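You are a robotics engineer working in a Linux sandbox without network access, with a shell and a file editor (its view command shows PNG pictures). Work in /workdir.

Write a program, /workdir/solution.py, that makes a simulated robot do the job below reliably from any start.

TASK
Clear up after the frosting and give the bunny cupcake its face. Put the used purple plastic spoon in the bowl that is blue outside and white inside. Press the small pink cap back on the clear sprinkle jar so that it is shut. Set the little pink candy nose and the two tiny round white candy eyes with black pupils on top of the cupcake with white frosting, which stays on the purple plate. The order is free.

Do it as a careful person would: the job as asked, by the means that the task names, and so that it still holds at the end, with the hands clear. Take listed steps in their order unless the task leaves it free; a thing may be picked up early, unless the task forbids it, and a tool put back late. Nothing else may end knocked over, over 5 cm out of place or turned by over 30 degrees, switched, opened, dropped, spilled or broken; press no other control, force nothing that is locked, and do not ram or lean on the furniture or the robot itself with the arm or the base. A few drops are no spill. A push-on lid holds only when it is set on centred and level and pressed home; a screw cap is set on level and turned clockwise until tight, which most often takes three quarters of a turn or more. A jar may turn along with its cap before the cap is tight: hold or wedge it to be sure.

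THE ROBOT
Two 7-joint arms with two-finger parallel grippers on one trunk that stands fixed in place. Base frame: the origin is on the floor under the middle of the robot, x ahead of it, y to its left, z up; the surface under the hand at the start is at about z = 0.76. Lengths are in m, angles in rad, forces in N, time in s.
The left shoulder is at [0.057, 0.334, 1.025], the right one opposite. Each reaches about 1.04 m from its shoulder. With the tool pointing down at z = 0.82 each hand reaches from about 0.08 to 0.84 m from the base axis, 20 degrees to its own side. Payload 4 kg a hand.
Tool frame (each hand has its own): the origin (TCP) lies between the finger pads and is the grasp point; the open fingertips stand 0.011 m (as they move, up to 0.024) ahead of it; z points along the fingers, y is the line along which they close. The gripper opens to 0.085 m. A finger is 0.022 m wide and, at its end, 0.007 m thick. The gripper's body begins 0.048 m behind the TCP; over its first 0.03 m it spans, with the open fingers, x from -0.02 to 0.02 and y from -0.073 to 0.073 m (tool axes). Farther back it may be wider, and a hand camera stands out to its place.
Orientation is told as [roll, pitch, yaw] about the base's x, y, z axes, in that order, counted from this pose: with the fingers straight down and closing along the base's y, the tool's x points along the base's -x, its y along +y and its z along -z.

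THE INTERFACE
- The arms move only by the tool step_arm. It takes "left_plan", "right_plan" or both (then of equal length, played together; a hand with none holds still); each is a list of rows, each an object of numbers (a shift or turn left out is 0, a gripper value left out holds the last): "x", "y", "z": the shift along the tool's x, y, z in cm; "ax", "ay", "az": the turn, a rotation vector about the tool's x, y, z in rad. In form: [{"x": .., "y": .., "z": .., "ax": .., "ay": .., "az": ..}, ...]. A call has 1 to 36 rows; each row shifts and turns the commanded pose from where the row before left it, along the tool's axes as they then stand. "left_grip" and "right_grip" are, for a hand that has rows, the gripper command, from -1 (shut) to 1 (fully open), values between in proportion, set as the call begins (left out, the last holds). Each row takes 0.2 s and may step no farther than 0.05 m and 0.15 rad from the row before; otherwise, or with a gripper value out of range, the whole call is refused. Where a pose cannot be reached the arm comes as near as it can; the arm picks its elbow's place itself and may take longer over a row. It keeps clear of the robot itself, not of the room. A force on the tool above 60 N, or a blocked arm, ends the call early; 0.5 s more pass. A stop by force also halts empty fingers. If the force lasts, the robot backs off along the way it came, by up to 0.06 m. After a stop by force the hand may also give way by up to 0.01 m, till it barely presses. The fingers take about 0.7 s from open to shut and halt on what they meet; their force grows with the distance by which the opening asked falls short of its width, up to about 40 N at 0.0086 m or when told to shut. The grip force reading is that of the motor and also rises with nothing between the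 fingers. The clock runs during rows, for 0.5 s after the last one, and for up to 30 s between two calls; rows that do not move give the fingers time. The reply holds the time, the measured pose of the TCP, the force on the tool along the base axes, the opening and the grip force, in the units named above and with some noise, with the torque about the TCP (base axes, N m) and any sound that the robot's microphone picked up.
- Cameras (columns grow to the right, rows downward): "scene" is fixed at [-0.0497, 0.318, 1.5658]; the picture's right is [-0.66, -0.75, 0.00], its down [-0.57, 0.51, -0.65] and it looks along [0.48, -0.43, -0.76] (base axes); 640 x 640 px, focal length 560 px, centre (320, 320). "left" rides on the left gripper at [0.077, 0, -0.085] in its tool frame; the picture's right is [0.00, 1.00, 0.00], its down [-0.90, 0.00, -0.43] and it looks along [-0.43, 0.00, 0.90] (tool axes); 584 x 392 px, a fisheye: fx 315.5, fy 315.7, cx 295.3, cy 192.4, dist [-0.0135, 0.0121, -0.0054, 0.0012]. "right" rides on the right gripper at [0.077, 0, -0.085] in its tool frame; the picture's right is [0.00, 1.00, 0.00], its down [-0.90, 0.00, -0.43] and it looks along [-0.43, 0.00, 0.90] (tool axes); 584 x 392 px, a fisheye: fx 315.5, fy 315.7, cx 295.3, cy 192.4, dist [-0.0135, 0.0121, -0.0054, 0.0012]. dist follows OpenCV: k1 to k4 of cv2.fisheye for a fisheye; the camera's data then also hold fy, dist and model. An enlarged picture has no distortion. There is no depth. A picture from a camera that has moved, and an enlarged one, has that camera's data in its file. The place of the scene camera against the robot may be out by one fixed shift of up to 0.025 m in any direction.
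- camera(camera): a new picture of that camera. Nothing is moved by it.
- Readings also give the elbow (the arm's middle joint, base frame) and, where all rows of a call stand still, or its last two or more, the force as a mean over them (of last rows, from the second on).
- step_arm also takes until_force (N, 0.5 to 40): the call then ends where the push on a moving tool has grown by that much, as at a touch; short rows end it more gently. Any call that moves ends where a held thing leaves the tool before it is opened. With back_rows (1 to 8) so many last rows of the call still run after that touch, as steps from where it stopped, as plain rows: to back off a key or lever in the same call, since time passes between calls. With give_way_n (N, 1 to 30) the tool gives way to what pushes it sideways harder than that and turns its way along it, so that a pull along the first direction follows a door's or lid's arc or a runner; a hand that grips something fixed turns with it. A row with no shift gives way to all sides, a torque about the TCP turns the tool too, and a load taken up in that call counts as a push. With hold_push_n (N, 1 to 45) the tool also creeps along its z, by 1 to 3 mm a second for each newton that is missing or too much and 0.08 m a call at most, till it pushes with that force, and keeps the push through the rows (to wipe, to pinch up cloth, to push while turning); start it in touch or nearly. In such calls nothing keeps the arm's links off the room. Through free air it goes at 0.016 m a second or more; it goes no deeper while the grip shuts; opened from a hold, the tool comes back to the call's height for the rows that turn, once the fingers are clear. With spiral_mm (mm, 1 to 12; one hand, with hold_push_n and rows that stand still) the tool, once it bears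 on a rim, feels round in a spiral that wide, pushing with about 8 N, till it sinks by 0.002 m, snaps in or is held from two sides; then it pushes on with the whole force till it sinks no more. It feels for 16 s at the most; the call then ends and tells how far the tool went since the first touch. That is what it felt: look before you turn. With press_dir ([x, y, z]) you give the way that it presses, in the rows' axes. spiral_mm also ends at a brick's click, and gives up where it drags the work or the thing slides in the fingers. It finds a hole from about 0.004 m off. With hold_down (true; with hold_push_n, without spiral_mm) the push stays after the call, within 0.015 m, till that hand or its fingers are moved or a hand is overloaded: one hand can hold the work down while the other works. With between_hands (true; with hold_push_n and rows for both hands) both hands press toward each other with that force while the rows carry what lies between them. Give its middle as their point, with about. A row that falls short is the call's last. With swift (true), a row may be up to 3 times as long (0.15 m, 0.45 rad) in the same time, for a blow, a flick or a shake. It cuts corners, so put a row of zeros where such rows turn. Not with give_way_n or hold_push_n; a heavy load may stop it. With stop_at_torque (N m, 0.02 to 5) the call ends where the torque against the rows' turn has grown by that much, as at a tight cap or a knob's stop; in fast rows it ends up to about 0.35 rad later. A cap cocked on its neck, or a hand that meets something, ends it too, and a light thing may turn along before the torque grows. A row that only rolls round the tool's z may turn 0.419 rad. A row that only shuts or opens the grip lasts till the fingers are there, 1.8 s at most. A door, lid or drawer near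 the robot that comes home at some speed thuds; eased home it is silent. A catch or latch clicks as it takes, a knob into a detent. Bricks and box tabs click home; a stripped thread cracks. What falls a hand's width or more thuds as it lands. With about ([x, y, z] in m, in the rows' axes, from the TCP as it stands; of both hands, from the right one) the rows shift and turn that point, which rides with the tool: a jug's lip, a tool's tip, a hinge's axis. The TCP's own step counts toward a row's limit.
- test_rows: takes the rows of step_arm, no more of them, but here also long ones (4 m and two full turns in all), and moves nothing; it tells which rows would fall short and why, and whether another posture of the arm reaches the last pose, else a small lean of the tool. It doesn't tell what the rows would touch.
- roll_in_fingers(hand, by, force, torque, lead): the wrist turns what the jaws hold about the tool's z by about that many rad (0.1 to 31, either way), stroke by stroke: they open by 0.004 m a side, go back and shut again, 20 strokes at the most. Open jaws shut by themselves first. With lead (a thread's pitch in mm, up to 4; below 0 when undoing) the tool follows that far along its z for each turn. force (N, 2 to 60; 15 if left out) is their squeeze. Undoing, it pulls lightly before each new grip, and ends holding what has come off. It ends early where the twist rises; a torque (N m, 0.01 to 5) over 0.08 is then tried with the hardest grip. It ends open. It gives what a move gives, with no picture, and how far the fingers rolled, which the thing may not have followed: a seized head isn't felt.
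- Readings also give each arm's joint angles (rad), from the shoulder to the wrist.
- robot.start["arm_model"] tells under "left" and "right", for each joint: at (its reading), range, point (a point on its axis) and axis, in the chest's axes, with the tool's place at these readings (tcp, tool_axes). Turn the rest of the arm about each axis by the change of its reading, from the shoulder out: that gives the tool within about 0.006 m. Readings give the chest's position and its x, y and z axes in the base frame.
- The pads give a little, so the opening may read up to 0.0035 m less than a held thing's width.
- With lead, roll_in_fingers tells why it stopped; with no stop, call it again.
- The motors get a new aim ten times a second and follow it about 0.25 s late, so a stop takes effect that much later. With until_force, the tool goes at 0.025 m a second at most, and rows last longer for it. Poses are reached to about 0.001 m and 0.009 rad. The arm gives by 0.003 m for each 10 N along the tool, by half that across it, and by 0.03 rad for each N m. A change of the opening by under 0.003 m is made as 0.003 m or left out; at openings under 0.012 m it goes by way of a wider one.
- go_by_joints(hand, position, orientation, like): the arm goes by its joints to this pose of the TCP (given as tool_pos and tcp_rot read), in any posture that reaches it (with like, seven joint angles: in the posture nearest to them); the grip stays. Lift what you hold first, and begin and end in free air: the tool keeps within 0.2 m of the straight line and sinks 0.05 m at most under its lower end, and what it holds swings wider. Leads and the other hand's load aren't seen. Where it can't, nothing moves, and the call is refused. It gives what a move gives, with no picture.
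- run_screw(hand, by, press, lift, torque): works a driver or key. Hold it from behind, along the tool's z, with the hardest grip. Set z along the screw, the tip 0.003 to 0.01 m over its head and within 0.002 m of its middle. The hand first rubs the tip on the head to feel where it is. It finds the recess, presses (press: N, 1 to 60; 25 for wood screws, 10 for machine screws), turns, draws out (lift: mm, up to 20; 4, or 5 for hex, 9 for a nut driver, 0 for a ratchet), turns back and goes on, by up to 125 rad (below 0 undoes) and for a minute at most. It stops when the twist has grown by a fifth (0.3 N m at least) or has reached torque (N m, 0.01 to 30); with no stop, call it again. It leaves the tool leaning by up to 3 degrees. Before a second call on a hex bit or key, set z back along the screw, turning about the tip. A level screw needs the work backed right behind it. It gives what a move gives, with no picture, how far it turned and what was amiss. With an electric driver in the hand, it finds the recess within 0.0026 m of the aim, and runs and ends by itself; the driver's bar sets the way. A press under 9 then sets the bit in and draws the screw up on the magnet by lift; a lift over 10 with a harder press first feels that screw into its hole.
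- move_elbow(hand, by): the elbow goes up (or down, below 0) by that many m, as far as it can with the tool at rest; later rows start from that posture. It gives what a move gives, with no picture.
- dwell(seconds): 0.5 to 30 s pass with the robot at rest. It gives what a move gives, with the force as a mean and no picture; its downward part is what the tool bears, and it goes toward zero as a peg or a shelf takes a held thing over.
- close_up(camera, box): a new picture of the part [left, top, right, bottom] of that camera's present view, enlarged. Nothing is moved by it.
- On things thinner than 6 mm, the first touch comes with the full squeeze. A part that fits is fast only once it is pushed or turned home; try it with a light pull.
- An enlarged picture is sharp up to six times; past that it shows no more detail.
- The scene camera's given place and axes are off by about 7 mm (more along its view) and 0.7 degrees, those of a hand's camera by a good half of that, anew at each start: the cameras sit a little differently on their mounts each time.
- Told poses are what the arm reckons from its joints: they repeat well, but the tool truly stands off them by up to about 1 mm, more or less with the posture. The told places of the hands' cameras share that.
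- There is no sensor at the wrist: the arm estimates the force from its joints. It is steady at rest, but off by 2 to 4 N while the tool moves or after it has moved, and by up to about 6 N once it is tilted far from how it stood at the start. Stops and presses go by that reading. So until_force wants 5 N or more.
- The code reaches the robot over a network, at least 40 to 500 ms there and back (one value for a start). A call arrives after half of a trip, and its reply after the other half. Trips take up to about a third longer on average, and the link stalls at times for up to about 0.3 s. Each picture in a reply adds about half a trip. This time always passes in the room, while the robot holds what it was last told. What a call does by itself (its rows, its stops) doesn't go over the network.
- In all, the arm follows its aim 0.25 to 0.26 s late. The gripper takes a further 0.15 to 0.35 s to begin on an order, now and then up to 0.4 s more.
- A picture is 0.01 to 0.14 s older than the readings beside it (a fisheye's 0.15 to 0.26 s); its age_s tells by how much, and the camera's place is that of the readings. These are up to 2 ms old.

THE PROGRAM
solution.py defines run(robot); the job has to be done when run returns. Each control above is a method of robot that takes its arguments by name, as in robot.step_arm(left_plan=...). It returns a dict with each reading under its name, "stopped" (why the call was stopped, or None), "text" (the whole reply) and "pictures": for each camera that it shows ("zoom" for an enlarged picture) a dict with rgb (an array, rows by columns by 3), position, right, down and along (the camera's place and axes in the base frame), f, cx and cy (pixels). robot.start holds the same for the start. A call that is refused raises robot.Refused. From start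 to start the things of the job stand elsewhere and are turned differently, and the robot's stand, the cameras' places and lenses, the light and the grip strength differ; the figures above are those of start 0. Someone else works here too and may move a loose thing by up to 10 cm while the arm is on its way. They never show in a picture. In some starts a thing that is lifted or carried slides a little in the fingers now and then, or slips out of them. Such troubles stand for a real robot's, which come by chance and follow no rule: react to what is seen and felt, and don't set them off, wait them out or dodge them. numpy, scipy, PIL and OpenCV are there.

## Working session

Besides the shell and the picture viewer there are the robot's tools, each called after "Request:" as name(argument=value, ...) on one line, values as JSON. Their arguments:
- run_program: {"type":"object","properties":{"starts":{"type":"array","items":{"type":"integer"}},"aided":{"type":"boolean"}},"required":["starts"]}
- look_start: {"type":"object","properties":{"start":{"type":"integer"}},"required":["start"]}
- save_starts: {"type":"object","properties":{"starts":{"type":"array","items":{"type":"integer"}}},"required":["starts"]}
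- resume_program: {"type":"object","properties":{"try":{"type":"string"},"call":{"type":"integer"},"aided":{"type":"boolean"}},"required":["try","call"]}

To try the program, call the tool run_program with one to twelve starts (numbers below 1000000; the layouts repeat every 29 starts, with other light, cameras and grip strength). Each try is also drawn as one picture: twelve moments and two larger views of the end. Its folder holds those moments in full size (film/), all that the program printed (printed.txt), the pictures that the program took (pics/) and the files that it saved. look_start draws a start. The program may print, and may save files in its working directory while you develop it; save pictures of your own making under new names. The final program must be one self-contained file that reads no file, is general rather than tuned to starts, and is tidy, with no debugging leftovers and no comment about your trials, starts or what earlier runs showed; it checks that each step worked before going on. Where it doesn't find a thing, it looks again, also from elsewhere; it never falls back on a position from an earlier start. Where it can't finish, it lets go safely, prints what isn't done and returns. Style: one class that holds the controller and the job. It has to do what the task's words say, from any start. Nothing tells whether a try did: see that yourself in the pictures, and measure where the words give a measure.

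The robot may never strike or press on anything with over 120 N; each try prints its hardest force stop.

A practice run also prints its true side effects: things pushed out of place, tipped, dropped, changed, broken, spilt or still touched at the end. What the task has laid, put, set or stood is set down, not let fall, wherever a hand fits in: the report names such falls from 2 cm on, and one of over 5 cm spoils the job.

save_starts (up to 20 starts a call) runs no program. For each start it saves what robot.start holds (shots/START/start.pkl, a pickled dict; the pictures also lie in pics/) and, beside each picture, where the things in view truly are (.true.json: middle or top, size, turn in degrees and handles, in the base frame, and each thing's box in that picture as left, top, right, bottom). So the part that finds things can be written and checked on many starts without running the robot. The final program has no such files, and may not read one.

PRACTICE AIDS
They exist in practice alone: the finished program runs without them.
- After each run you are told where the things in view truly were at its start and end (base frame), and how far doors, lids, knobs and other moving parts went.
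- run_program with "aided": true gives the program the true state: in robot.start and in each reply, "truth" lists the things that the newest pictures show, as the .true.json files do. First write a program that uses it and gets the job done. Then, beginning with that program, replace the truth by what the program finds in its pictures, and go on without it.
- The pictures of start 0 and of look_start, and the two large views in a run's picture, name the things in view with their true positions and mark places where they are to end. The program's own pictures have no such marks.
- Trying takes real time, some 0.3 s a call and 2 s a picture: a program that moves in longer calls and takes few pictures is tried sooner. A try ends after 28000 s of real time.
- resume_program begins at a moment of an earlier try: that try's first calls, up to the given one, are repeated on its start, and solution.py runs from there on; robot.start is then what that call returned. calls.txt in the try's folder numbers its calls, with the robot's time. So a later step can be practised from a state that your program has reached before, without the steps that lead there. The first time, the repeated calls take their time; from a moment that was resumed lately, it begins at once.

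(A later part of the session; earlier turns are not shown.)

```bash
cd /workdir; cat src/20_find.py
```

```text
    # ---------------------------------------------------------------- finding things

    def prepare(self, view):
        """Adds to a view the layers by which things are told apart."""
        gain = self.gain[view["hand"]]
        rgb = np.minimum(view["rgb"] * gain / 255, gain.min()).astype(np.float32)
        rgb = cv2.GaussianBlur(rgb, (0, 0), 0.6 if "dist" in view else 1.0)
        hue, sat, val = cv2.split(cv2.cvtColor(rgb, cv2.COLOR_RGB2HSV))
        red, green, blue = cv2.split(rgb)

        def tone(low, high, least, most=1.0, dim=0.15):
            return ((hue - low) % 360 < high - low) & (sat >= least) & (sat <= most) & (val > dim)

        def spread(a, b):
            return cv2.blur(a * b, (7, 7)) - cv2.blur(a, (7, 7)) * cv2.blur(b, (7, 7))

        warm, cool = red - green, (red + green) / 2 - blue
        ww, cc, wc = spread(warm, warm), spread(cool, cool), spread(warm, cool)
        colours = np.sqrt(np.maximum((ww + cc) / 2 - np.sqrt((ww - cc) ** 2 / 4 + wc ** 2), 0))
        mean = cv2.blur(rgb, (9, 9))
        drab = (mean.max(-1) < 0.55) & (mean.min(-1) > 0.55 * mean.max(-1))
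        raw = view["rgb"].astype(np.float32)
        rosy = (raw > [245, 140, 0]).all(-1) & (raw @ [1, -2, 1] > 12)  # pink that is overexposed
        bluish = raw @ [1, 2, -3] < 0
        pink = tone(-62, -14, 0.11, 0.55) | tone(-95, -35, 0.085, 0.3, 0.62) | rosy & bluish
        layers = {"pale": rgb.min(-1), "green": green, "light": np.log(green + 0.03), "blush": warm / (red + 0.02),
                  "sprinkles": drab * np.clip(colours / max(np.median(colours), 0.003) - 1.3, 0, 1),
                  "white": tone(25, 130, 0, 0.35, 0.35) | tone(0, 360, 0, 0.16, 0.42),
                  "salmon": tone(-30, 14, 0.12, 0.6, 0.25) | rosy & ~bluish,
                  "pink": pink * np.clip((val - 0.25) / 0.2, 0, 1),
                  "violet": tone(-105, -77, 0.35), "plate": tone(-75, -40, 0.35),
                  "mint": tone(135, 185, 0.35, dim=0.3), "blue": tone(195, 245, 0.45, dim=0.1),
                  "yellow": tone(36, 62, 0.55, dim=0.4)}
        rough = spread(val, val) > 0.012 ** 2
        table = tone(0, 360, 0, 0.33, -1) & (val < 0.4) | (val < 0.1)
        table |= tone(-14, 42, 0.2, dim=0) & (val < 0.8) & (rough | (val < 0.3)) & (layers["pale"] < 0.3)
        layers["table"] = cv2.morphologyEx(table.astype(np.uint8), cv2.MORPH_OPEN, np.ones((3, 3), np.uint8))
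        view.update({name: layer.astype(np.float32) for name, layer in layers.items()})
        view["clear"] = self.clear_mask(view)
        return view

    @staticmethod
    def ring(inner, outer, step):
        span = np.arange(-int(outer / step), int(outer / step) + 1) * step
        radius = np.hypot(span[:, None], span[None])
        return ((radius >= inner) & (radius <= outer)).astype(np.uint8)

    def ring_mean(self, image, inner, outer, step):
        kernel = self.ring(inner, outer, step).astype(np.float32)
        return cv2.filter2D(image, -1, kernel / kernel.sum(), borderType=cv2.BORDER_CONSTANT)

    def fuse(self, views, layer, points):
        """Mean of a layer over the views that see each point, near views counting most; and where any does."""
        total, weight = np.zeros((2,) + points.shape[:-1], np.float32)
        for view in views:
            value, seen = self.unroll(view, points, layer)
            share = seen / np.linalg.norm(points - self.eye_of(view)[0], axis=-1) ** 3
            total += value * share
            weight += share
        return total / np.maximum(weight, 1e-6), (weight > 0).astype(np.float32)

    def share(self, views, layer, points, *rings):
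        """For each ring about each point of a map, how much of it shows a layer. A ring should be mostly in sight."""
        least = views[0].get("least in sight", 0.7)
        value, seen = self.fuse(views, layer, points)
        step = points[1, 0, 0] - points[0, 0, 0]
        return [self.ring_mean(value, *ring, step) / np.maximum(self.ring_mean(seen, *ring, step), least)
                for ring in rings]

    def amount(self, view, layer, middle, radius):
        """How much of a level disc shows a layer."""
        points = self.grid(self.around(middle, radius), radius / 30, middle[2])
        return float(self.share([view], layer, points, (0, radius))[0][30, 30])

    def score_cap(self, views, points):
        inside, outside = self.share(views, "pink", points, (0, 0.025), (0.032, 0.04))
        return inside - outside

    def score_bottle(self, views, points):
        """The lid of the syrup bottle, which stands in the way and is too clear to show in the height map."""
        inside, outside = self.share(views, "yellow", points, (0, 0.015), (0.028, 0.036))
        return inside - outside

    def score_bowl(self, views, points):
        inside, outside = self.share(views, "white", points, (0.03, 0.072), (0.08, 0.09))
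        spoon, = self.share(views, "violet", points, (0.03, 0.072))
        blue, = self.share(views, "blue", points, (0.06, 0.1))
        return inside + spoon - 1.2 * outside + np.minimum(5 * blue, 0.1)

    def score_cupcake(self, views, points):
        inside, outside = self.share(views, "white", points, (0, 0.03), (0.042, 0.05))
        plate, = self.share(views, "plate", points, (0.042, 0.065))
        return (inside - outside) * np.minimum(plate / 0.3, 1)

    def score_jar(self, views, points):
        """An upright tube full of many colours, with a lighter label above them."""
        heights = TABLE + np.array([0.02, 0.04, 0.068, 0.078, 0.093])
        total, count = np.zeros((2,) + points.shape[:-1], np.float32)
        for view in views:
            way = self.eye_of(view)[0] - points
            angles = np.arctan2(way[..., 1], way[..., 0]) + np.array([-0.8, 0, 0.8])[:, None, None]
            wall = points * [1, 1, 0] + SIZE["jar"][0] * np.stack([np.cos(angles), np.sin(angles), 0 * angles], -1)
            pixels = self.pixels(view, wall + heights[:, None, None, None, None] * UP)
            light, clear = (self.sample(layer, pixels) for layer in (np.log(view["pale"] + 0.1), view["clear"]))
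            band = light[2:4].mean((0, 1)) - (light[:2].mean((0, 1)) + light[4].mean(0)) / 2
            total += np.clip(band / 0.3, 0, 1) * (clear > 250).all((0, 1))
            count += (clear > 250).all((0, 1))
        filling, = self.share(views, "sprinkles", points - 0.074 * UP, (0, 0.02))
        return filling * (0.3 + 0.7 * total / np.maximum(count, min(len(views), 2)))

    def score_candy(self, views, points, kind):
        """A light spot of a candy's size, white for an eye and reddish for the nose."""
        step = points[1, 0, 0] - points[0, 0, 0]
        radius = SIZE[kind][0]
        rim = self.ring(radius + 0.004, radius + 0.0055, step)
        lifts, blush = [], 0
        for view in views:
            pale, seen = self.unroll(view, points, "pale")
            ground = (cv2.dilate(pale, rim) + 2 * self.ring_mean(pale, radius + 0.003, radius + 0.0055, step)) / 3
            lift = (self.ring_mean(pale, 0, radius - 0.0005, step) - ground) / 0.35
            lifts.append(np.clip(lift, 0, 1.2) * cv2.erode(seen.astype(np.uint8), rim))
            blush += lifts[-1] * self.ring_mean(self.unroll(view, points, "blush")[0], 0, 0.003, step)
        blush /= np.sum(lifts, 0) + 1e-6
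        suits = (0.16 - blush) / 0.08 if kind == "eye" else (blush - 0.05) / 0.08
        return np.sort(lifts, 0)[-3:].mean(0) * np.clip(suits, 0.6, 1)

    def spoons(self, views, points):
        """Long violet shapes, each as its middle and the way from its handle to its head. One end may be hidden."""
        step = points[1, 0, 0] - points[0, 0, 0]
        mask = (self.fuse(views, "violet", points)[0] > 0.4).astype(np.uint8)
        table = self.fuse(views, "table", points)[0]
        labels, count = ndimage.label(cv2.morphologyEx(mask, cv2.MORPH_CLOSE, self.ring(0, 0.008, step)))
        found = []
        for label in 1 + np.argsort(-ndimage.sum(mask, labels, range(1, count + 1)))[:3]:
            body = points[labels == label]
            if len(body) * step ** 2 < 0.0006:
                continue
            way = np.linalg.svd(body - body.mean(0), full_matrices=False)[2][0]
            ends = [body.mean(0) + out * ((body - body.mean(0)) @ out).max() for out in (way, -way)]
            bare = [table[np.linalg.norm(points - end, axis=-1) < 0.025].mean() for end in ends]
            end, out = ends[np.argmax(bare)], way * np.sign(bare[0] - bare[1] + 1e-9)
            length, breadth = self.apart(*ends), np.ptp(body[(end - body) @ out < 0.04] @ np.cross(UP, way))
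            self.dbg.append((length, breadth, max(bare), len(body) * step ** 2))
            if 0.055 < length < 0.175 and max(bare) > 0.3:
                found.append((end - out * max(length / 2, SIZE["spoon"][0]), out * np.sign(breadth - 0.023)))
        return found

    def spot(self, kind, views, bounds=AREA):
        """Likely places of a thing in these views, the likeliest first."""
        step, z, least = {"cap": (0.002, 0.006, 0.3), "bowl": (0.003, 0.068, 0.7), "jar": (0.004, 0.104, 0.22),
                          "cupcake": (0.002, 0.042, 0.5), "spoon": (0.002, 0.005, 0), "bottle": (0.003, 0.162, 0.45),
                          "nose": (0.0012, 0.003, 0.5), "eye": (0.0012, 0.002, 0.6)}[kind]
        points = self.grid(bounds, step, TABLE + z)
        if kind == "spoon":
            return [middle for middle, _ in self.spoons(views, points)]
        if kind in FACE:
            score = self.score_candy(views, points, kind)
        else:
            score = getattr(self, "score_" + kind)(views, points)
        found = []
        while len(found) < 4 and score.max() > least:
            near = np.linalg.norm(points - points.reshape(-1, 3)[np.argmax(score)], axis=-1) < 2 * SIZE[kind][0]
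            weight = np.maximum(score - 0.85 * score.max(), 0) * near
            found.append((points * weight[..., None]).sum((0, 1)) / weight.sum())
            score[near] = 0
        return found
```

```bash
cd /workdir; cat src/30_room.py src/40_look.py
```

```text
    # ---------------------------------------------------------------- room for the hand

    def carve(self, view):
        """Counts for each cell over the table how many views show it and look through it, and sums their colours."""
        points = self.grid(AREA, 0.005, TABLE) + LEVELS[:-1, None, None, None] * UP
        pixels = self.pixels(view, points)
        seen = self.sample(view["clear"], pixels) > 250
        through = self.sample(view["table"], pixels) > 0.5
        through |= (self.sample(view["plate"] + view["mint"], pixels) > 0.5) & (points[..., 2] > TABLE + 0.019)
        blush, pale = (self.sample(view[layer], pixels) for layer in ("blush", "pale"))
        self.votes += seen * np.array([seen, through, blush, pale, blush ** 2 + pale ** 2])

    def relief(self, margins, without=None):
        """Height maps of what stands on the table, widened by each margin; without is a (place, radius) to leave out."""
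        seen, through, blush, pale, squares = self.votes
        solid = (seen >= 2) & (through <= seen // 5)
        agreed = squares * seen - blush ** 2 - pale ** 2 < (0.08 * seen) ** 2
        solid = ndimage.binary_opening(solid & (agreed | (LEVELS[:-1, None, None] < 0.05)), np.ones((1, 3, 3)))
        tops = (solid * LEVELS[1:, None, None]).astype(np.float32)
        coarse = np.maximum(tops[LEVELS[1:] < 0.05].max(0), ndimage.grey_opening(tops.max(0), 6))  # glints seem tall and thin
        points = self.grid(AREA, 0.002, TABLE)
        height = cv2.resize(coarse, points.shape[1::-1], interpolation=cv2.INTER_NEAREST)

        def disc(place, radius):
            return np.hypot(points[..., 0] - place[0], points[..., 1] - place[1]) <= radius

        things = [(place, *SIZE[kind]) for kind in ("bowl", "jar", "cupcake") for place in self.known[kind][:1]]
        for place, radius, top in things:
            height[disc(place, radius + 0.012)] = np.minimum(height[disc(place, radius + 0.012)], top)
        things += [(place, *SIZE[kind]) for kind in ("nose", "eye", "cap", "bottle") for place in self.known[kind][:2]]
        things += [(place, SIZE[kind][0], SIZE["cupcake"][1] + 0.012) for kind in FACE for place in self.face[kind]]
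        if without:
            height[disc(*without)] = 0
        for place, radius, top in things:
            if not without or self.apart(place, without[0]) > 0.005:
                height[disc(place, radius)] = np.maximum(height[disc(place, radius)], top)
        return [TABLE + cv2.dilate(height, self.ring(0, margin + 1e-6, 0.002)) for margin in margins]

    def body(self, width, sight=False):
        """Points on the underside of the hand and of its load, in the tool frame; with sight, the camera's line too."""
        parts = [self.load["shape"]] if self.load else []
        for index, (low, high) in enumerate(self.hand_boxes(width)):
            step = 0.003 if index < 4 else 0.007
            x, y = (np.linspace(low[k], high[k], int((high[k] - low[k]) / step) + 2) for k in (0, 1))
            parts.append(np.stack(np.meshgrid(x, y, high[2]), -1).reshape(-1, 3))
        if sight:
            parts.append(np.linspace([0.012, 0, 0.004], CAMERA, 20))
        return np.concatenate(parts)

    def lowest(self, pose, body, relief):
        """How low the TCP can come at a pose before the hand meets something."""
        points = body @ self.turn(*pose[3:]).T
        cells = np.round((points[:, :2] + pose[:2] - AREA[::2]) / 0.002).astype(int)
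        cells = np.clip(cells, 0, np.array(relief.shape) - 1)
        return float((relief[cells[:, 0], cells[:, 1]] - points[:, 2]).max())

    def best_pose(self, hand, poses, width, without):
        """Of these poses, the one in reach that leaves the hand most room, leans least and is turned least."""
        reliefs = self.relief((0.002, 0.004, 0.008, 0.014, 0.022), without)
        body = self.body(width, sight=True)
        now = self.where(hand)[3]

        def cost(pose):
            least, most = self.yaws(hand, pose)
            if not least <= pose[3] <= most:
                return np.inf
            above, outward = pose + 0.012 * RAISED, (pose[:3] - self.shoulder(hand)) * [1, 1, 0]
            inward = max(-self.turn(*pose[3:])[:, 2] @ outward / np.linalg.norm(outward), 0)
            clash = [np.clip(self.lowest(pose, body, relief) - pose[2] - 0.001, 0, 0.02) for relief in reliefs]
            return (np.dot(np.sqrt(clash), [60, 30, 10, 3, 1]) + 3000 * self.apart(above, self.in_reach(hand, above))
                    + 5 * abs(pose[4]) + 10 * inward ** 2 + 0.04 * abs(pose[3] - now) + 0.02 * abs(pose[3] - (least + most) / 2))

        return min(poses, key=cost)

    def stances(self, hand, place, leans=(0, 0.07, 0.13, 0.2, 0.28, -0.13, -0.28)):
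        return [(yaw, lean) for yaw in np.linspace(*self.yaws(hand, place) + [0.05, -0.05], 45) for lean in leans]

    def tips(self, hand, kind, lean):
        """The point between the open fingers that is to meet a thing, in the tool frame, level with their lowest corner.

        Leaning fingers take a candy near that corner, where they reach down to it."""
        aside = np.clip(0.011 - 0.0007 / max(abs(lean), 0.01), 0, {"eye": 0.008, "nose": 0.006}.get(kind, 0))
        ahead = self.reach(GRIPS[kind][0]) + (0.011 - aside) * np.tan(abs(lean))
        return np.array([-aside * np.sign(lean), self.middle[hand], ahead])

    # ---------------------------------------------------------------- looking

    def picture(self, hand, reply):
        """The picture of a reply. Its place is reckoned from the TCP's, so that both share their small errors."""
        view, = reply["pictures"].values()
        position = self.pose(hand)[0] + self.axes(view) @ self.lens[hand]["from_tcp"]
        return self.prepare(dict(view, position=position, hand=hand, tool=self.pose(hand), width=self.width(hand)))

    def look(self, hand):
        return self.picture(hand, self.robot.camera(camera=hand))

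    def zoom(self, hand, point, half):
        """An enlarged picture of what lies within half of a point."""
        lens, (place, turn) = self.lens[hand], self.pose(hand)
        view = dict(lens, **{axis: turn @ lens["turn"].T @ lens[axis] for axis in ("right", "down", "along")})
        view["position"] = place + self.axes(view) @ lens["from_tcp"]
        size = np.array(lens["rgb"].shape[1::-1])
        span = np.clip(half * lens["f"] / np.linalg.norm(point - view["position"]), 40, size[1] / 2 - 1)
        middle = np.clip(self.pixels(view, point), span, size - span - 1)
        box = [int(value) for value in (*(middle - span), *(middle + span))]
        return self.picture(hand, self.robot.close_up(camera=hand, box=box))

    def finger_middle(self, hand):
        """How far to the side of the TCP the camera sees the middle between its fingers' grey sides."""
        place, turn = self.pose(hand)
        view = self.zoom(hand, place + turn @ [0.011, 0, 0.005], 0.026)
        z, y = np.meshgrid(np.linspace(-0.008, 0.008, 30), np.arange(-0.024, 0.024, 0.0001), indexing="ij")
        grey = self.unroll(view, np.stack([0 * z + 0.011, y, z], -1) @ turn.T + place, "green")[0]
        grey = np.log(np.median(grey, 0) + 0.02)
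        shifts = np.arange(-0.005, 0.005, 0.0001)
        score = 0
        for side in (-1, 1):
            for edge, inward in ((0.0015, 1), (0.0065, -1)):
                for off in (0.0002, 0.0006):
                    light, dark = (np.interp(shifts + side * (view["width"] / 2 + edge + sign * inward * off), y[0], grey)
                                   for sign in (1, -1))
                    score += np.clip(light - dark, 0, 0.4)
        return float(shifts[np.argmax(ndimage.gaussian_filter1d(score, 2))])

    def survey(self):
        """Looks over the whole table with both hands and notes where things seem to be."""
        self.play({hand: self.rows(hand, [self.in_reach(hand, np.maximum(self.where(hand), [-9, -9, 1, -9, -9]))], 0.04)
                   for hand in HANDS}, 1)
        views = []
        for index in range(len(SURVEY["left"])):
            self.play({hand: self.rows(hand, [np.append(SURVEY[hand][index], 0)], 0.045) for hand in HANDS}, 3, 0.085)
            views += [self.look(hand) for hand in HANDS]
        if not self.middle:
            self.calibrate(views)
            self.play({hand: [] for hand in HANDS}, 6, 0.02)
            self.middle = {hand: self.finger_middle(hand) for hand in HANDS}
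        self.votes = np.zeros((5, len(LEVELS) - 1) + self.grid(AREA, 0.005, TABLE).shape[:2], np.float32)
        for view in views:
            self.carve(view)
        self.known = {kind: self.spot(kind, views) for kind in SIZE}

    def fit_edges(self, view, layer, edges, bounds, spread, limit):
        """Fits a shape to where a layer falls off. edges(centre) gives points on it and their outward ways."""
        def loss(centre, spread):
            points, ways = edges(centre)
            offsets = spread * np.array([[-0.15, -0.4, -1], [0.15, 0.4, 1]])
            level = self.unroll(view, points + offsets[..., None, None] * ways, layer)[0]
            return -np.clip((level[0] - level[1]) / limit, -0.3, 1).mean()

        best = min(self.grid(bounds, 0.001, 0)[..., :2].reshape(-1, 2), key=lambda centre: loss(centre, spread))
        for scale in (1, 0.25):
            simplex = best + 0.001 * scale * np.eye(3, 2, -1)
            best = minimize(loss, best, args=(scale * spread,), method="Nelder-Mead",
                            options={"initial_simplex": simplex, "xatol": 2e-5, "fatol": 1e-4}).x
        return best, -loss(best, spread)

    def measure_jar(self, view, guess, span):
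        """The jar's axis, from the two edges of its label."""
        camera = self.eye_of(view)[0]

        def edges(centre):
            angles = np.arctan2(camera[1] - centre[1], camera[0] - centre[0]) + np.linspace(-1.05, 1.05, 25)
            arc = np.column_stack([centre + SIZE["jar"][0] * np.column_stack([np.cos(angles), np.sin(angles)]), 0 * angles])
            return (np.vstack([arc + (TABLE + z) * UP for z in LABEL]), np.repeat([-UP, UP], len(arc), 0))

        centre, fit = self.fit_edges(view, "light", edges, self.around(guess, span), 0.008, 0.4)
        return np.append(centre, TABLE + SIZE["jar"][1]) if fit > 0.55 else None

    def measure_cap(self, view, guess):
        """The middle of a level cap: from its outline or, if it lies open side up, from the inner edge of its rim."""
        camera = self.eye_of(view)[0]
        angles = np.linspace(0, 2 * PI, 72, endpoint=False)
        ways = np.column_stack([np.cos(angles), np.sin(angles), 0 * angles])

        def outline(centre):
            wall = np.append(centre, guess[2]) + SIZE["cap"][0] * ways
            near = ((camera - wall) * ways).sum(1) > 0
            return wall + np.where(near, -0.005, 0.004)[:, None] * UP, ways

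        def rim(centre):
            return np.append(centre, guess[2] + 0.005) + NECK * ways, -ways

        centre, fit = self.fit_edges(view, "pink", outline, self.around(guess, 0.014), 0.003, 1)
        inner, hollow = self.fit_edges(view, "light", rim, self.around(centre, 0.007), 0.0015, 0.4)
        self.overturned = fit > 0.3 and hollow > 0.55
        return np.append(inner if self.overturned else centre, guess[2]) if fit > 0.5 or self.overturned else None

    def candies(self, view, kind, middle, span):
        """Candies of a kind that lie within span of a point at the height of their middles, the nearest first.

        "eye" is an eye with its pupil up, "blank" one that shows only white."""
        step = 0.0003
        lift = {"eye": 0.0016, "blank": 0.0005, "nose": 0.0005}[kind]
        points = self.grid(self.around(middle, span + 0.012), step, middle[2] + lift)
        pale, seen = self.unroll(view, points, "pale")
        salmon, white, green, plate = (self.unroll(view, points, name)[0] for name in ("salmon", "white", "green", "plate"))

        def rank(radius, share):
            angles = np.linspace(0, 2 * PI, 16, endpoint=False)
            moves = np.round(radius / step * np.column_stack([np.cos(angles), np.sin(angles)])).astype(int)
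            return np.quantile([np.roll(pale, move, (0, 1)) for move in moves], share, axis=0)

        if kind == "eye":
            pupil, ball = self.ring_mean(green, 0, 0.0017, step), rank(0.0029, 0.25)
            score = np.minimum((ball - pupil) / (ball + 0.12) / 0.55, 1.5) * (pupil < 0.55 * ball)
            score *= self.ring_mean(plate, 0.0025, 0.0035, step) < 0.4
        elif kind == "blank":
            ball, ground = rank(0.0035, 0.15), rank(0.0058, 0.75)
            score = (ball - ground) / (ball + 0.12) / 0.5 * (1 - self.ring_mean(salmon, 0, 0.0055, step))
        else:
            inside = self.ring_mean(salmon, 0, 0.005, step)
            paler = (rank(0.002, 0.3) - rank(0.008, 0.7)) / (rank(0.002, 0.3) + 0.12) / 0.4
            outside = np.minimum(self.ring_mean(salmon, 0.0075, 0.0095, step), 1 - np.clip(paler, 0, 1))
            glare = self.ring_mean(white, 0, 0.005, step) * np.minimum(inside / 0.3, 1)
            score = inside + glare * (1 - 0.5 * self.ring_mean(white, 0.0075, 0.0095, step)) - 2 * outside
            if middle[2] < TABLE + 0.02:  # a sugar ear is pink too, but no paler than its rim
                score *= 0.85 * np.clip(paler / 0.5, 0, 1)
            else:  # its flat top may shine as white as the frosting, which leaves a pink rim
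                rim = self.ring_mean(cv2.dilate(salmon, self.ring(0, 0.002, step)), 0.0045, 0.006, step)
                score = np.maximum(score, rim - 2 * outside)
        score = cv2.GaussianBlur(score.astype(np.float32), (0, 0), 1.5) * seen
        score[np.linalg.norm((points - middle)[..., :2], axis=-1) > span] = 0
        found = []
        while score.max() > 0.55:
            near = np.linalg.norm(points - points.reshape(-1, 3)[np.argmax(score)], axis=-1) < 0.0075
            weight = np.maximum(score - 0.8 * score.max(), 0) * near
            found.append((points * weight[..., None]).sum((0, 1)) / weight.sum() - lift * UP)
            score[near] = 0
        return sorted(found, key=lambda place: self.apart(place, middle))

    def covered(self, view, place):
        """Whether what seems to lie at a place lies on the frosting or is held between the fingers."""
        camera = self.eye_of(view)[0]
        covers = [(np.append(cake[:2], TABLE + SIZE["cupcake"][1]), 0.034) for cake in self.known["cupcake"][:1]]
        covers += [(self.load_place(), 0.005)] if self.load else []
        return any(self.apart(camera + (place - camera) * (cover - camera)[2] / (place - camera)[2], cover) < radius
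                   for cover, radius in covers)

    def measure(self, hand, kind, guess, view=None):
        """The place of a thing that should be near guess, from a new close look; None if it isn't there."""
        if kind in FACE:
            middle = np.append(guess[:2], TABLE + SIZE[kind][1] / 2)
            view = self.zoom(hand, middle, 0.024)
            found = self.candies(view, kind, middle, 0.012)
            if kind == "eye" and found:
                self.overturned = False
            elif kind == "eye" and (blanks := self.candies(view, "blank", middle, 0.012)):
                pupils = self.candies(view, kind, blanks[0], 0.005)
                found, self.overturned = pupils or blanks, not pupils
            found = [place for place in found if not self.covered(view, place)]
        elif kind == "jar":
            found = [self.measure_jar(self.zoom(hand, np.append(guess[:2], TABLE + 0.07), 0.06), guess, 0.028)]
        elif kind == "cap":
            middle = np.append(guess[:2], TABLE + 0.005)
            found = [self.measure_cap(self.zoom(hand, middle, 0.05), middle)]
        elif kind == "spoon":
            found = self.spoons([view or self.look(hand)], self.grid(self.around(guess, 0.18), 0.0015, TABLE + 0.005))
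            self.spoon_way = found[0][1] if found else None
            found = [middle for middle, _ in found]
        else:
            view = {**(view or self.look(hand)), "least in sight": 0.2}
            found = self.spot(kind, [view], self.around(guess, SIZE[kind][0] + 0.06))
            found = [place for place in found if self.apart(place, guess) < 0.03]
        return found[0] if found else None

    def peer(self, hand, kind, guess, swing=0.0):
        """Brings the hand's camera over a place and takes a picture."""
        self.park(OTHER[hand])
        ahead, height = {"jar": (-0.015, 0.195), "bowl": (0.03, 0.19), "cupcake": (0.045, 0.11)}.get(kind, (0.04, 0.16))
        least, most = self.yaws(hand, guess)
        now = self.where(hand)
        yaw = np.clip(now[3], least + 0.3, most - 0.3)
        yaw += swing if yaw < (least + most) / 2 else -swing
        if self.apart(guess, self.shoulder(hand)) > 0.64:
            yaw = (least + most) / 2 + swing / 3 - (PI / 2 if kind == "jar" else 0)
        point = np.append(guess[:2], TABLE + height)
        goal = self.holding(point - ahead * self.turn(yaw)[:, 0], yaw, now[4] if self.load else 0, np.zeros(3))
        self.travel(hand, goal, None if self.load else 0.02 if kind in FACE else 0.085)
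        view = self.look(hand)
        self.carve(view)
        return view

    def find(self, kind, hand=None, partner=None):
        """Looks for a thing where it was seen, round about, from another side, and at last all over the table.

        Returns the hand that is over it, and its place."""
        for swing in (self.swing, 1.8, None, 0, 1.8):
            if swing is None:
                if self.load:
                    break
                self.survey()
                continue
            guesses, tried = list(self.known[kind]), []
            while guesses and len(tried) < 5:
                guess = guesses.pop(0)
                looker = hand or self.hand_for(guess, *self.known[partner][:1] if partner else ())
                if not self.serves(looker, guess) or self.load and self.apart(guess, self.known[kind][0]) > 0.2:
                    continue
                view = self.peer(looker, kind, guess, swing)
                place = self.measure(looker, kind, guess, view)
                tried.append(guess)
                if place is not None:
                    self.forget(kind, place, *tried)
                    self.known[kind].insert(0, place)
                    return looker, place
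                guesses = [other for other in self.spot(kind, [view], self.around(guess, SIZE[kind][0] + 0.15))[:2] + guesses
                           if min(self.apart(other, old) for old in tried) > 0.011]
        raise RuntimeError("the %s was not found" % kind)
```

```bash
cd /workdir; cat src/50_job.py src/90_run.py; cat dev/t_spoon.py dev/build.sh dev/wrap.py
```

```text
    # ---------------------------------------------------------------- taking and letting go

    def load_place(self):
        place, turn = self.pose(self.load["hand"])
        return place + turn @ self.load["at"]

    def lose(self):
        """Notes that the load has left the hand, and over which place."""
        if self.load:
            self.known[self.load["kind"]].insert(0, self.load_place())
        self.load = None

    def forget(self, kind, *places):
        self.known[kind] = [other for other in self.known[kind] if all(self.apart(other, place) > 0.011 for place in places)]

    def on_plate(self, place, margin=0.0):
        return any(self.apart(place, cake) < 0.1 + margin for cake in self.known["cupcake"][:1])

    def bears(self, hand):
        return self.state[hand + "_grasp_force"] > 4

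    def squeeze(self, hand, width):
        """Shuts the fingers on a firm thing; further if the hold is weak, or the thing stands on its edge."""
        for less in (0, 0.004, 0.008):
            self.grip(hand, max(width - less, 0.002))
            if self.state[hand + "_grasp_force"] > 12:
                break

    def pinch(self, hand, width):
        """Shuts the fingers till they just bear on an eye. They stop a little differently each time."""
        for left in (2, 1, 0):
            self.grip(hand, width)
            if self.state[hand + "_grasp_force"] > 0.35 or not left:
                break
            self.grip(hand, 0.015)

    def grasp(self, hand, kind, pose, asked):
        """Comes down till the fingertips touch beside a thing, and shuts them."""
        opening = GRIPS[kind][0]
        self.move(hand, pose + (SIZE[kind][1] + 0.006) * RAISED, pace=0.015, width=opening)
        self.lower(hand, pose + 0.007 * RAISED)
        self.settle(hand, pose + 0.007 * RAISED)
        if not self.touch(hand, 0.02) or self.where(hand)[2] > pose[2] + (0.0065 if self.on_plate(pose) else 0.003):
            raise RuntimeError("the fingers did not come down beside the %s" % kind)
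        if kind not in FACE:
            self.shift(hand, (self.reach(asked + 0.004) - self.reach(opening) + 0.001) * UP, 0.005)
        (self.pinch if kind == "eye" else self.squeeze)(hand, asked)

    def take_up(self, hand, kind, place):
        """Notes where the thing just gripped lies in the tool frame."""
        (radius, height), (tcp, turn) = SIZE[kind], self.pose(hand)
        angles = np.linspace(0, 2 * PI, 24)
        outline = radius * np.column_stack([np.cos(angles), np.sin(angles), 0 * angles])
        if kind == "spoon":
            outline = np.outer(np.linspace(-radius, radius, 24), self.spoon_way)
        self.load = {"hand": hand, "kind": kind, "home": self.where(hand), "at": (place - tcp) @ turn,
                     "shape": (place - tcp + outline - height / 2 * UP) @ turn}
        self.forget(kind, place)

    def pick(self, hand, kind, place, stances):
        """Takes a thing from the table in the best of these stances, and sees that it came along."""
        opening, asked, look = GRIPS[kind]

        def pose_at(place, yaw, lean):
            return self.holding(np.append(place[:2], TABLE), yaw, lean, self.tips(hand, kind, lean))

        stances = [stance for stance in stances if not abs(np.sin(stance[0] - self.shunned)) < 0.4] or stances
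        on_plate = kind in FACE and self.on_plate(place)
        floor = 0.05 if on_plate else min(SIZE[kind][0], 0.03) + 0.006
        pose = self.best_pose(hand, [pose_at(place, *stance) for stance in stances], opening, (place, floor))
        self.hover(hand, self.in_reach(hand, pose + look * RAISED), 0.06 if kind == "spoon" else opening)
        screened = on_plate or any(self.apart(place, other) < 0.004 for other in self.missed)
        seen = place if screened else self.measure(hand, kind, place)
        if seen is None or self.apart(seen, place) > 0.01:
            self.missed.append(place)
            raise RuntimeError("the %s has been moved, or is hidden from this side" % kind)
        self.shunned = pose[3]
        for tighter in (0, 0.0001, 0.0002, 0.0003):
            place = seen
            self.grasp(hand, kind, pose_at(place, *pose[3:]), asked - tighter)
            self.take_up(hand, kind, place)
            self.rise(hand, look if kind in FACE else 0.014, pace=0.005)
            if kind not in FACE or self.bears(hand) or (seen := self.measure(hand, kind, place)) is None:
                self.check_load()
                self.shunned = np.nan
                return
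            self.lose()
        raise RuntimeError("the %s stays on the table" % kind)

    def check_load(self, view=None):
        """Feels that the load is still between the fingers, and sees where a cap sits in them."""
        hand, kind = self.load["hand"], self.load["kind"]
        if kind != "eye" and not self.bears(hand) and self.width(hand) < GRIPS[kind][1] + 0.002:
            self.lose()
            raise RuntimeError("the %s is not between the fingers" % kind)
        if kind == "cap":
            (place, turn), guess = self.pose(hand), self.load_place()
            seen = self.measure_cap(view or self.zoom(hand, guess, 0.05), guess)
            if seen is None:
                raise RuntimeError("the cap does not sit right in the fingers")
            self.load["at"] = (seen - place) @ turn

    def let_go(self, hand, opening, by):
        self.load = None
        self.grip(hand, opening)
        self.rise(hand, by, pace=0.01)

    def put_back(self, home):
        """Sets the load down where the hand has this pose."""
        hand, kind = self.load["hand"], self.load["kind"]
        if self.apart(self.where(hand), home) > 0.005:
            self.travel(hand, home + 0.02 * RAISED)
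        if not self.move(hand, home + 0.006 * RAISED, pace=0.005, until_force=9):
            self.touch(hand, 0.007)
        self.lose()
        self.let_go(hand, GRIPS[kind][0], 0.02)

    def part_hands(self):
        """Turns hands that face each other downward again; an empty one leaves first."""
        holder = self.load and self.load["hand"]
        for hand in sorted(HANDS, key=lambda hand: hand == holder):
            place, turn = self.pose(hand)
            if abs(turn[2, 1]) > 0.1:
                self.swivel(hand, place if hand == holder else PARK[hand][:3], self.turn(PI))

    def recover(self):
        """Leaves both hands empty, upright and in free air."""
        for last in (False, False, True):
            try:
                self.part_hands()
                if self.load:
                    here = self.where(self.load["hand"])
                    self.put_back(here + (self.load["home"] - here) * (RAISED if last else 1))
                for hand in HANDS:
                    if self.where(hand)[2] < 0.9:
                        self.let_go(hand, self.width(hand) + 0.008, 0.905 - self.where(hand)[2])
                    if abs(self.where(hand)[4]) > 0.3:
                        self.travel(hand, self.where(hand) * UPRIGHT)
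                return
            except (RuntimeError, self.robot.Refused) as trouble:
                print("While backing off:", trouble)

    def bring_over(self, hand, kind, plan, above):
        """Holds the load above the pose that plan gives for a thing's place, anew if the thing was moved meanwhile."""
        before = None
        for _ in range(4):
            place = self.known[kind][0]
            pose = plan(place)
            self.hover(hand, pose + above * RAISED)
            if any(other is not None and self.apart(other, place) < 0.012
                   for other in (before, self.measure(hand, kind, place))):
                self.check_load()
                return pose
            before = place
            self.find(kind, hand)
        raise RuntimeError("the place of the %s could not be measured" % kind)

    # ---------------------------------------------------------------- the job

    def over_jar(self, hand, jar, leans, offset):
        """The best pose that holds a point of the tool a little over the jar's mouth."""
        poses = [self.holding(jar + 0.022 * UP, yaw, lean, offset) for yaw, lean in self.stances(hand, jar, leans)]
        return self.best_pose(hand, poses, GRIPS["cap"][0], (jar, 0.04))

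    def sight_jar(self, hand):
        """Measures the jar from close over it, and in the same picture a held cap. Tells whether the jar was there."""
        view = self.zoom(hand, self.known["jar"][0], 0.06)
        jar = self.measure_jar(view, self.known["jar"][0], 0.012)
        if jar is not None:
            self.known["jar"][0] = jar
            if self.load:
                self.check_load(view)
        return jar is not None

    def hook_cap(self, hand, yaw, lean):
        """Hooks the tilted cap over the jar's neck, draws the neck into it, levels it and lowers it.

        Returns how high its middle then is over the rim."""
        jar = self.known["jar"][0]
        sign = np.copysign(1, self.turn(yaw)[:, 0] @ (jar - self.shoulder(hand)))
        way = sign * self.turn(yaw)[:, 0]
        lip = self.load["at"] - (NECK * way + SIZE["cap"][1] / 2 * UP) @ self.turn(yaw, lean)
        start, behind, hooked, level, down = (self.holding(jar + (past - NECK) * way - depth * UP, yaw, lean + sign * tilt, lip)
                                              for past, depth, tilt in HOOK)
        self.move(hand, start, pace=0.005)
        self.settle(hand, start)
        for pose in (behind, hooked):
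            self.move(hand, pose, pace=0.0012, rest=2, until_force=6)
        if not self.play({hand: self.rows(hand, [level, level, down], 0.0012)}, until_force=6):
            raise RuntimeError("the cap did not meet the jar")
        return self.load_place()[2] - jar[2]

    def set_cap(self, hand):
        """Sets the cap on the neck. It is a close fit, so where it stays on the rim it is turned a little and tried again."""
        for _ in range(3):
            above = self.over_jar(hand, self.known["jar"][0], [self.load["home"][4]], self.load["at"])
            self.hover(hand, above)
            if self.sight_jar(hand):
                break
            self.find("jar", hand)
        else:
            raise RuntimeError("the jar's place could not be measured")
        for _ in range(3):
            height = self.hook_cap(hand, above[3] + next(self.twists), above[4])
            if height < -0.0005:
                self.lose()
                return self.let_go(hand, GRIPS["cap"][0], 0.027)
            self.rise(hand, 0.008, pace=0.004, rest=0)
            self.move(hand, self.holding(self.known["jar"][0] + 0.022 * UP, self.where(hand)[3], above[4], self.load["at"]), pace=0.005)
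            if height < 0.003 or not self.sight_jar(hand):  # a cap that came partly down is askew in the fingers
                break
        raise RuntimeError("the cap did not go over the jar's neck")

    def press_cap(self, hand, lean):
        """Presses straight down on the cap with the fingertips, ever harder, till it is heard to snap home."""
        if not self.sight_jar(hand):
            self.find("jar", hand)
        jar = self.known["jar"][0]
        corner = np.array([-0.011 * np.sign(lean) * (abs(lean) > 0.03), self.middle[hand], self.reach(0.02)])
        if self.where(hand)[2] > jar[2] + 0.06:
            self.hover(hand, self.over_jar(hand, jar, [lean], corner), 0.02)
        self.move(hand, self.holding(jar + 0.014 * UP, self.where(hand)[3], lean, corner), pace=0.01, width=0.02)
        free = np.array(self.state[hand + "_force"])
        if not self.touch(hand, 0.024, force=6):
            raise RuntimeError("the cap is not on the jar")
        spot = self.pose(hand)[0]
        for _ in range(20):
            push, drift = self.state[hand + "_force"] - free, self.pose(hand)[0] - spot
            if self.snapped or push[2] > 46 or np.hypot(*drift[:2]) > 0.004:
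                break
            way = np.clip(push / 6700 - 0.7 * drift, -0.001, 0.001)
            self.shift(hand, np.append(way[:2], -min(10, 51 - push[2]) / 3300), 0.0012, rest=1)
        self.rise(hand, 0.03, pace=0.01, width=0.026)

    def free_place(self):
        """The middle of the widest bare part of the table that both hands reach."""
        points = self.grid(AREA, 0.002, TABLE)
        room = ndimage.distance_transform_edt(self.relief([0.002])[0] < TABLE + 0.002)
        room *= (np.abs(points[..., 0] - 0.47) < 0.11) & (np.abs(points[..., 1]) < 0.22)
        return points.reshape(-1, 3)[np.argmax(room)]

    def turn_cap_over(self, giver):
        """Passes a cap that lay open side up to the other hand, which takes it by its top and sets it down."""
        taker, at, spot = OTHER[giver], np.array([0, 0, 0.0165]), self.free_place()
        ready = {hand: np.array([0.42, 0.06 * SIDE[hand], 1.02, PI, 0]) for hand in HANDS}
        facing = {hand: Rotation.from_euler("xy", SIDE[hand] * np.array([-PI / 2, -PI / 4])).as_matrix() for hand in HANDS}
        self.travel(giver, ready[giver] + [0, 0, 0, 0, self.where(giver)[4]])
        self.swivel(giver, ready[giver][:3], facing[giver] @ self.pose(giver)[1])
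        self.swivel(taker, ready[taker][:3], facing[taker] @ self.turn(PI), 0.075)
        place, turn = self.pose(taker)
        self.shift(taker, self.load_place() - turn @ at - place, 0.005, rest=3)
        self.squeeze(taker, GRIPS["cap"][1])
        if not self.bears(taker):
            raise RuntimeError("the other hand did not get hold of the cap")
        self.load.update(hand=taker, at=at, home=self.holding(spot + 0.005 * UP, PI, 0, at))
        self.grip(giver, 0.075)
        self.part_hands()
        self.put_back(self.load["home"])

    def shut_jar(self):
        hand, jar = self.find("jar", partner="cap")
        lean = self.over_jar(hand, jar, (0, 0.07, 0.13, 0.2, 0.28), np.array([0, 0, 0.017]))[4]
        self.snapped = False
        if self.amount(self.zoom(hand, jar, 0.05), "pink", jar + 0.004 * UP, 0.02) < 0.7:
            cap = self.find("cap", hand)[1]
            if self.overturned:
                self.pick(hand, "cap", cap, self.stances(hand, cap))
                self.turn_cap_over(hand)
                cap = self.find("cap", hand)[1]
            self.pick(hand, "cap", cap, self.stances(hand, cap, [lean]))
            self.set_cap(hand)
        self.press_cap(hand, lean)
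        if not self.snapped:
            raise RuntimeError("the cap did not snap home")
        self.finished.add("cap")

    def on_frosting(self, view, part, cake):
        top = np.append(cake[:2], TABLE + SIZE["cupcake"][1] + 0.001)
        return [place for place in self.candies(view, part, top, 0.036)
                if self.apart(place, top) < 0.031 and self.amount(view, "plate", place, 0.01) < 0.22]

    def read_face(self, hand=None):
        """Looks from above which candies lie on the cupcake, in two pictures that differ in exposure."""
        hand, cake = self.find("cupcake", hand)
        views = self.zoom(hand, cake, 0.05), self.look(hand)
        self.face = {part: max((self.on_frosting(view, part, cake) for view in views), key=len) for part in FACE}
        self.face["eye"] += [cake + way for way in self.blanks if all(self.apart(cake + way, eye) > 0.008 for eye in self.face["eye"])]
        self.finished -= set(FACE)
        self.finished |= {part for part in FACE if len(self.face[part]) >= len(FACE[part])}

    def search_plate(self, hand, kind):
        """Looks from all sides for a candy that has fallen on the plate, where the cupcake may hide it."""
        cake = self.known["cupcake"][0] * [1, 1, 0] + (TABLE + 0.0055) * UP
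        least, most = self.yaws(hand, cake)
        for bearing in np.linspace(least - 0.25, most + 0.25, 5):
            outward, yaw = self.turn(bearing)[:, 0], np.clip(bearing, least + 0.25, most - 0.25)
            self.travel(hand, self.holding(cake + 0.125 * outward + 0.2 * UP, yaw, 0, CAMERA), 0.085)
            view = self.zoom(hand, cake + 0.055 * outward, 0.06)
            for place in self.candies(view, kind, cake + 0.055 * outward, 0.05):
                if not self.covered(view, place) and self.apart(place, cake) > 0.027:
                    self.known[kind].insert(0, place)
                    return self.uncover(hand, place)

    def uncover(self, hand, place):
        """Eases the cupcake along its plate where it leaves the fingers no room at a fallen candy."""
        cake, gap = self.known["cupcake"][0], self.apart(place, self.known["cupcake"][0])
        if gap < 0.055:
            way = (cake - place) * [1, 1, 0] / gap
            start = cake * [1, 1, 0] - 0.058 * way + (TABLE + 0.022) * UP
            poses = [self.holding(start, np.arctan2(way[1], way[0]) + PI * half, 0, [0, 0, self.reach(0.02)]) for half in range(-2, 4)]
            self.hover(hand, self.best_pose(hand, poses, 0.02, (start, 0.03)), 0.02)
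            self.shift(hand, (0.07 - gap) * way, 0.002, until_force=5)
            self.shift(hand, -0.008 * way, 0.004)
            self.rise(hand, 0.045)
            self.known["cupcake"][0] = cake + (0.06 - gap) * way
            self.read_face(hand)

    def free_slot(self, cake, kind):
        """The free place on the frosting that suits a part best, for a face that is turned as its nose lies."""
        points = self.grid(self.around(cake, 0.021), 0.001, TABLE + SIZE["cupcake"][1] + SIZE[kind][1] / 2 + 0.0015)
        points = points[np.linalg.norm((points - cake)[..., :2], axis=-1) < 0.0215]
        nose = self.face["nose"][0] - cake if self.face["nose"] else (1, 0)
        slots = cake + Rotation.from_rotvec(np.arctan2(nose[1], nose[0]) * UP).apply(FACE[kind])
        cost = np.linalg.norm((points - slots[:, None])[..., :2], axis=-1).min(0)
        for other in sum(self.face.values(), []):
            cost += 3 * np.maximum(0.021 - np.linalg.norm((points - other)[:, :2], axis=1), 0)
        return points[np.argmin(cost)]

    def add_candy(self, kind):
        def plan(cake):
            slot, stances = self.free_slot(cake, kind), self.stances(hand, cake, [self.load["home"][4]])
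            return self.best_pose(hand, [self.holding(slot, *stance, self.load["at"]) for stance in stances], 0.016, (cake, 0.04))

        count = len(self.face[kind])
        lost = [place for place in self.known[kind][:1] if place[2] > TABLE + 0.03 and self.on_plate(place, 0.04)]
        if lost or self.swing or not any(self.face.values()):
            hand = self.hand_for(*self.known["cupcake"][:1] or [SHOULDER])
            self.read_face(hand)
            if len(self.face[kind]) > count:
                return self.forget(kind, *lost)
            if lost:
                self.search_plate(hand, kind)
        hand, place = self.find(kind, partner="cupcake")
        self.pick(hand, kind, place, self.stances(hand, place))
        self.known[kind].append(place)
        pose = self.bring_over(hand, "cupcake", plan, 0.018)
        self.lower(hand, pose)
        if kind == "eye" and self.overturned:
            self.blanks.append(self.load_place() - self.known["cupcake"][0])
        self.lose()
        self.let_go(hand, self.width(hand) + 0.006, 0.02)
        self.read_face(hand)
        if len(self.face[kind]) <= count:
            raise RuntimeError("the %s is not seen on the cupcake" % kind)
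        self.forget(kind, place, self.known[kind][0])

    def stow_spoon(self):
        """Lays the spoon into the bowl head first, leaning as it will come to rest."""
        def plan(bowl):
            low = np.append(bowl[:2], TABLE + 0.046)
            poses = [self.holding(low - 0.027 * head * self.turn(yaw)[:, 0], yaw, lean, self.load["at"])
                     for yaw, lean in self.stances(hand, bowl, [-0.52 * head])]
            return self.best_pose(hand, poses, 0.03, (bowl, SIZE["bowl"][0] + 0.015))

        hand = self.find("bowl", partner="spoon")[0]
        spoon = self.find("spoon", hand)[1]
        heading = np.arctan2(self.spoon_way[1], self.spoon_way[0])
        self.pick(hand, "spoon", spoon, [(heading + PI * half, 0) for half in range(-2, 4)])
        head = self.spoon_way @ self.pose(hand)[1][:, 0]
        pose = self.bring_over(hand, "bowl", plan, 0.075)
        self.lower(hand, pose + 0.022 * RAISED)
        self.touch(hand, 0.035, pace=0.002)
        self.lose()
        self.let_go(hand, 0.03, 0.09)
        self.move(hand, self.where(hand) * UPRIGHT, rest=0)
        bowl = self.known["bowl"][0]
        if self.amount(self.peer(hand, "bowl", bowl), "violet", np.append(bowl[:2], TABLE + 0.04), 0.06) < 0.04:
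            raise RuntimeError("the spoon is not seen in the bowl")
        self.finished.add("spoon")

    def attempt(self, name, step):
        try:
            for hand in HANDS:
                self.unfold(hand)
            if self.votes is None:
                self.survey()
            step()
            self.swing = 0.0
        except (RuntimeError, self.robot.Refused) as trouble:
            print("At the %s: %s" % (name, trouble))
            self.swing = 1.2 - min(self.swing, 1.2)
            self.recover()

    def run(self):
        steps = {"cap": (self.shut_jar, "the jar is not shut"),
                 "nose": (lambda: self.add_candy("nose"), "the nose is not on the cupcake"),
                 "eye": (lambda: self.add_candy("eye"), "an eye is not on the cupcake"),
                 "spoon": (self.stow_spoon, "the spoon is not in the bowl")}
        tries = {"cap": 6, "nose": 6, "eye": 8, "spoon": 5}
        while todo := [name for name in steps if name not in self.finished and tries[name]]:
            tries[todo[0]] -= 1
            self.attempt(todo[0], steps[todo[0]][0])
        self.attempt("end", lambda: [self.park(hand) for hand in HANDS])
        for name, (_, undone) in steps.items():
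            if name not in self.finished:
                print("Not done:", undone)


def run(robot):
    CupcakeJob(robot).run()
from off import *
rows=pickle.load(open('/workdir/tmp/spoons.pkl','rb'))
j=M.CupcakeJob(Fake); E=[]; G=[]
for run,i,V,t,j.mount,j.gain in rows:
    V=[j.prepare(dict(v)) for v in V]; c=np.array(t['centre']); j.dbg=[]
    pts=j.grid(M.AREA,0.002,0.765) if len(V)>1 else j.grid(j.around(c,0.18),0.0015,0.765)
    F=j.spoons(V,pts); a=np.radians(t['turn'] if 'turn' in t else t['turned']); w=np.array([np.cos(a),np.sin(a),0])
    res=[((m-c)@w*1000,(m-c)@np.cross(M.UP,w)*1000,np.degrees(np.arctan2(np.cross(w,d)[2],w@d))) for m,d in F]
    look=len(V)>1 or j.apart(V[0]['position'],c)<0.1
    if len(F)==1 and abs(res[0][0])<5 and abs(res[0][1])<3 and abs(res[0][2])<4: E.append(res[0]); G.append(j.dbg[0] if j.dbg else [0]*4)
    elif F or look: print(run,i,'near' if look else 'far',np.round(res).tolist(),np.round(j.dbg,4).tolist())
np.set_printoptions(precision=4,suppress=True)
print(len(E),np.mean(E,0),np.std(E,0)); print(np.percentile(G,[0,5,25,50,75,95,100],axis=0)); print(np.histogram([g[1] for g in G],np.arange(0.008,0.045,0.002)))
#!/bin/bash
# build.sh final | dev [extra.py]
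cd /workdir
if [ "$1" = final ]; then cat src/[0-9]*.py > solution.py; else cat src/[0-8]*.py dev/wrap.py $2 > solution.py; fi
python3 -c "import ast;ast.parse(open('solution.py').read())" && wc -l solution.py


# ======== development wrapper
import pickle, time, traceback
NAMES={'cap':'jar cap','jar':'sprinkle jar','bowl':'cereal bowl','cupcake':'frosted cupcake','nose':'candy nose','eye':'candy eye','spoon':'plastic spoon'}
def fmt(x):
    if isinstance(x,np.ndarray): return '['+' '.join('%.4f'%v for v in x.ravel()[:6])+']'
    if isinstance(x,(float,np.floating)): return '%.4f'%x
    if isinstance(x,dict): return '{..}'
    if isinstance(x,(list,tuple)): return '('+', '.join(fmt(v) for v in x[:4])+(' ..' if len(x)>4 else '')+')'
    return str(x)
class Spy:
    def __init__(s,robot):
        s.r=robot; s.start=robot.start if 'left' in (robot.start.get('pictures') or {}) and 'right' in robot.start['pictures'] else dict(robot.start,pictures={h:robot.camera(camera=h)['pictures'][h] for h in HANDS}); s.Refused=robot.Refused; s.n=0; s.f=open('log.txt','w'); s.truth=robot.start.get('truth'); s.depth=0; s.seen={}
    def log(s,*a): print('  '*s.depth+' '.join(fmt(x) for x in a),file=s.f,flush=True)
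    def __getattr__(s,name):
        def call(**k):
            s.n+=1
            rep=getattr(s.r,name)(**k)
            if rep.get('pictures') and rep.get('truth') is not None: s.truth=rep['truth']
            if 'left_tool_pos' in rep:
                extra=[l[:110] for l in rep['text'].split('\n') if not l.startswith(('left_','right_','chest','time_s','truth','left joints','right joints'))]
                for h in HANDS:
                    if h+'_plan' in k or k.get('hand')==h:
                        s.log('#%d'%s.n,h[0],'t%.1f'%rep['time_s'],'n%d'%len(k.get(h+'_plan',[])),np.array(rep[h+'_tool_pos']),'F',rep[h+'_force'].__repr__(),'w',rep[h+'_width'],'g%.1f'%rep[h+'_grasp_force'],*extra)
            return rep
        return call
class Dev(CupcakeJob):
    views=[]
    def picture(self,hand,reply):
        v=super().picture(hand,reply)
        keep={k:x for k,x in v.items() if not(isinstance(x,np.ndarray) and x.ndim==2 and x.shape[0]>10)}
        keep.update(truth=reply.get('truth'),call=self.robot.n,tag='/'.join(self.stack),load=dict(self.load) if self.load else None)
        self.views.append(keep); self.robot.log('#%d'%self.robot.n,'VIEW',len(self.views)-1)
        return v
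    def true(self,kind,p):
        T=[t for t in self.robot.truth or [] if t['name']==NAMES.get(kind,'candy eye')]
        if not T or p is None: return ''
        t=min(T,key=lambda t:self.apart(t['centre'],p))
        return 'ERR[%s] mm %s z %.3f tilt %s'%(kind,np.round((np.array(p[:2])-t['centre'][:2])*1000,1),t['centre'][2],t.get('tilt'))
def spy(name,after=None):
    base=getattr(CupcakeJob,name)
    def f(self,*a,**k):
        r=self.robot; name in ('fit_edges','best_pose','amount','measure_jar','measure_cap','candies') or r.log('>',name,*[x for x in a if not isinstance(x,dict) and not callable(x) and not(isinstance(x,list) and len(x)>4)]); r.depth+=1; self.stack.append(name); t=time.process_time()
        try: out=base(self,*a,**k)
        except Exception as e:
            r.log('!!',type(e).__name__,str(e)[:150]); raise
        finally: r.depth-=1; self.stack.pop()
        if after: r.log('<',name,out,*after(self,out,*a),'cpu%.1f'%(time.process_time()-t))
        return out
    setattr(Dev,name,f)
Dev.stack=[]
for n in ('find','pick','put_back','recover','set_cap','press_cap','shut_jar','add_candy','lose','let_go','hook_cap','search_plate','uncover','peer','grasp','turn_cap_over','swivel','bring_over','check_load'):
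    if hasattr(CupcakeJob,n): spy(n)
spy('survey',lambda s,o:['middle',s.middle['left'],s.middle['right']]+['\n      %s %s %s'%(k,fmt(v),'') for k,v in s.known.items()])
spy('measure',lambda s,o,h,kind,*a:[s.true(kind,o)])
spy('measure_jar',lambda s,o,*a:[s.true('jar',o)])
spy('measure_cap',lambda s,o,*a:[s.true('cap',o)])
spy('candies',lambda s,o,v,kind,*a:[s.true(kind,p) for p in o])
spy('read_face',lambda s,o,*a:[{k:len(v) for k,v in s.face.items()}.__repr__()])
spy('stow_spoon')
spy('amount',lambda s,o,*a:[])
spy('fit_edges',lambda s,o,*a:[])
spy('best_pose',lambda s,o,*a:[])
def run(robot):
    job=Dev(Spy(robot))
    try: MAIN(job)
    except Exception: print('CRASH',traceback.format_exc().strip().split('\n')[-1]); job.robot.log(traceback.format_exc())
    finally:
        pickle.dump(dict(views=job.views,mount=job.mount,gain=job.gain,middle=job.middle,known=job.known,votes=job.votes),open('views.pkl','wb'))
def MAIN(job): job.run()
```

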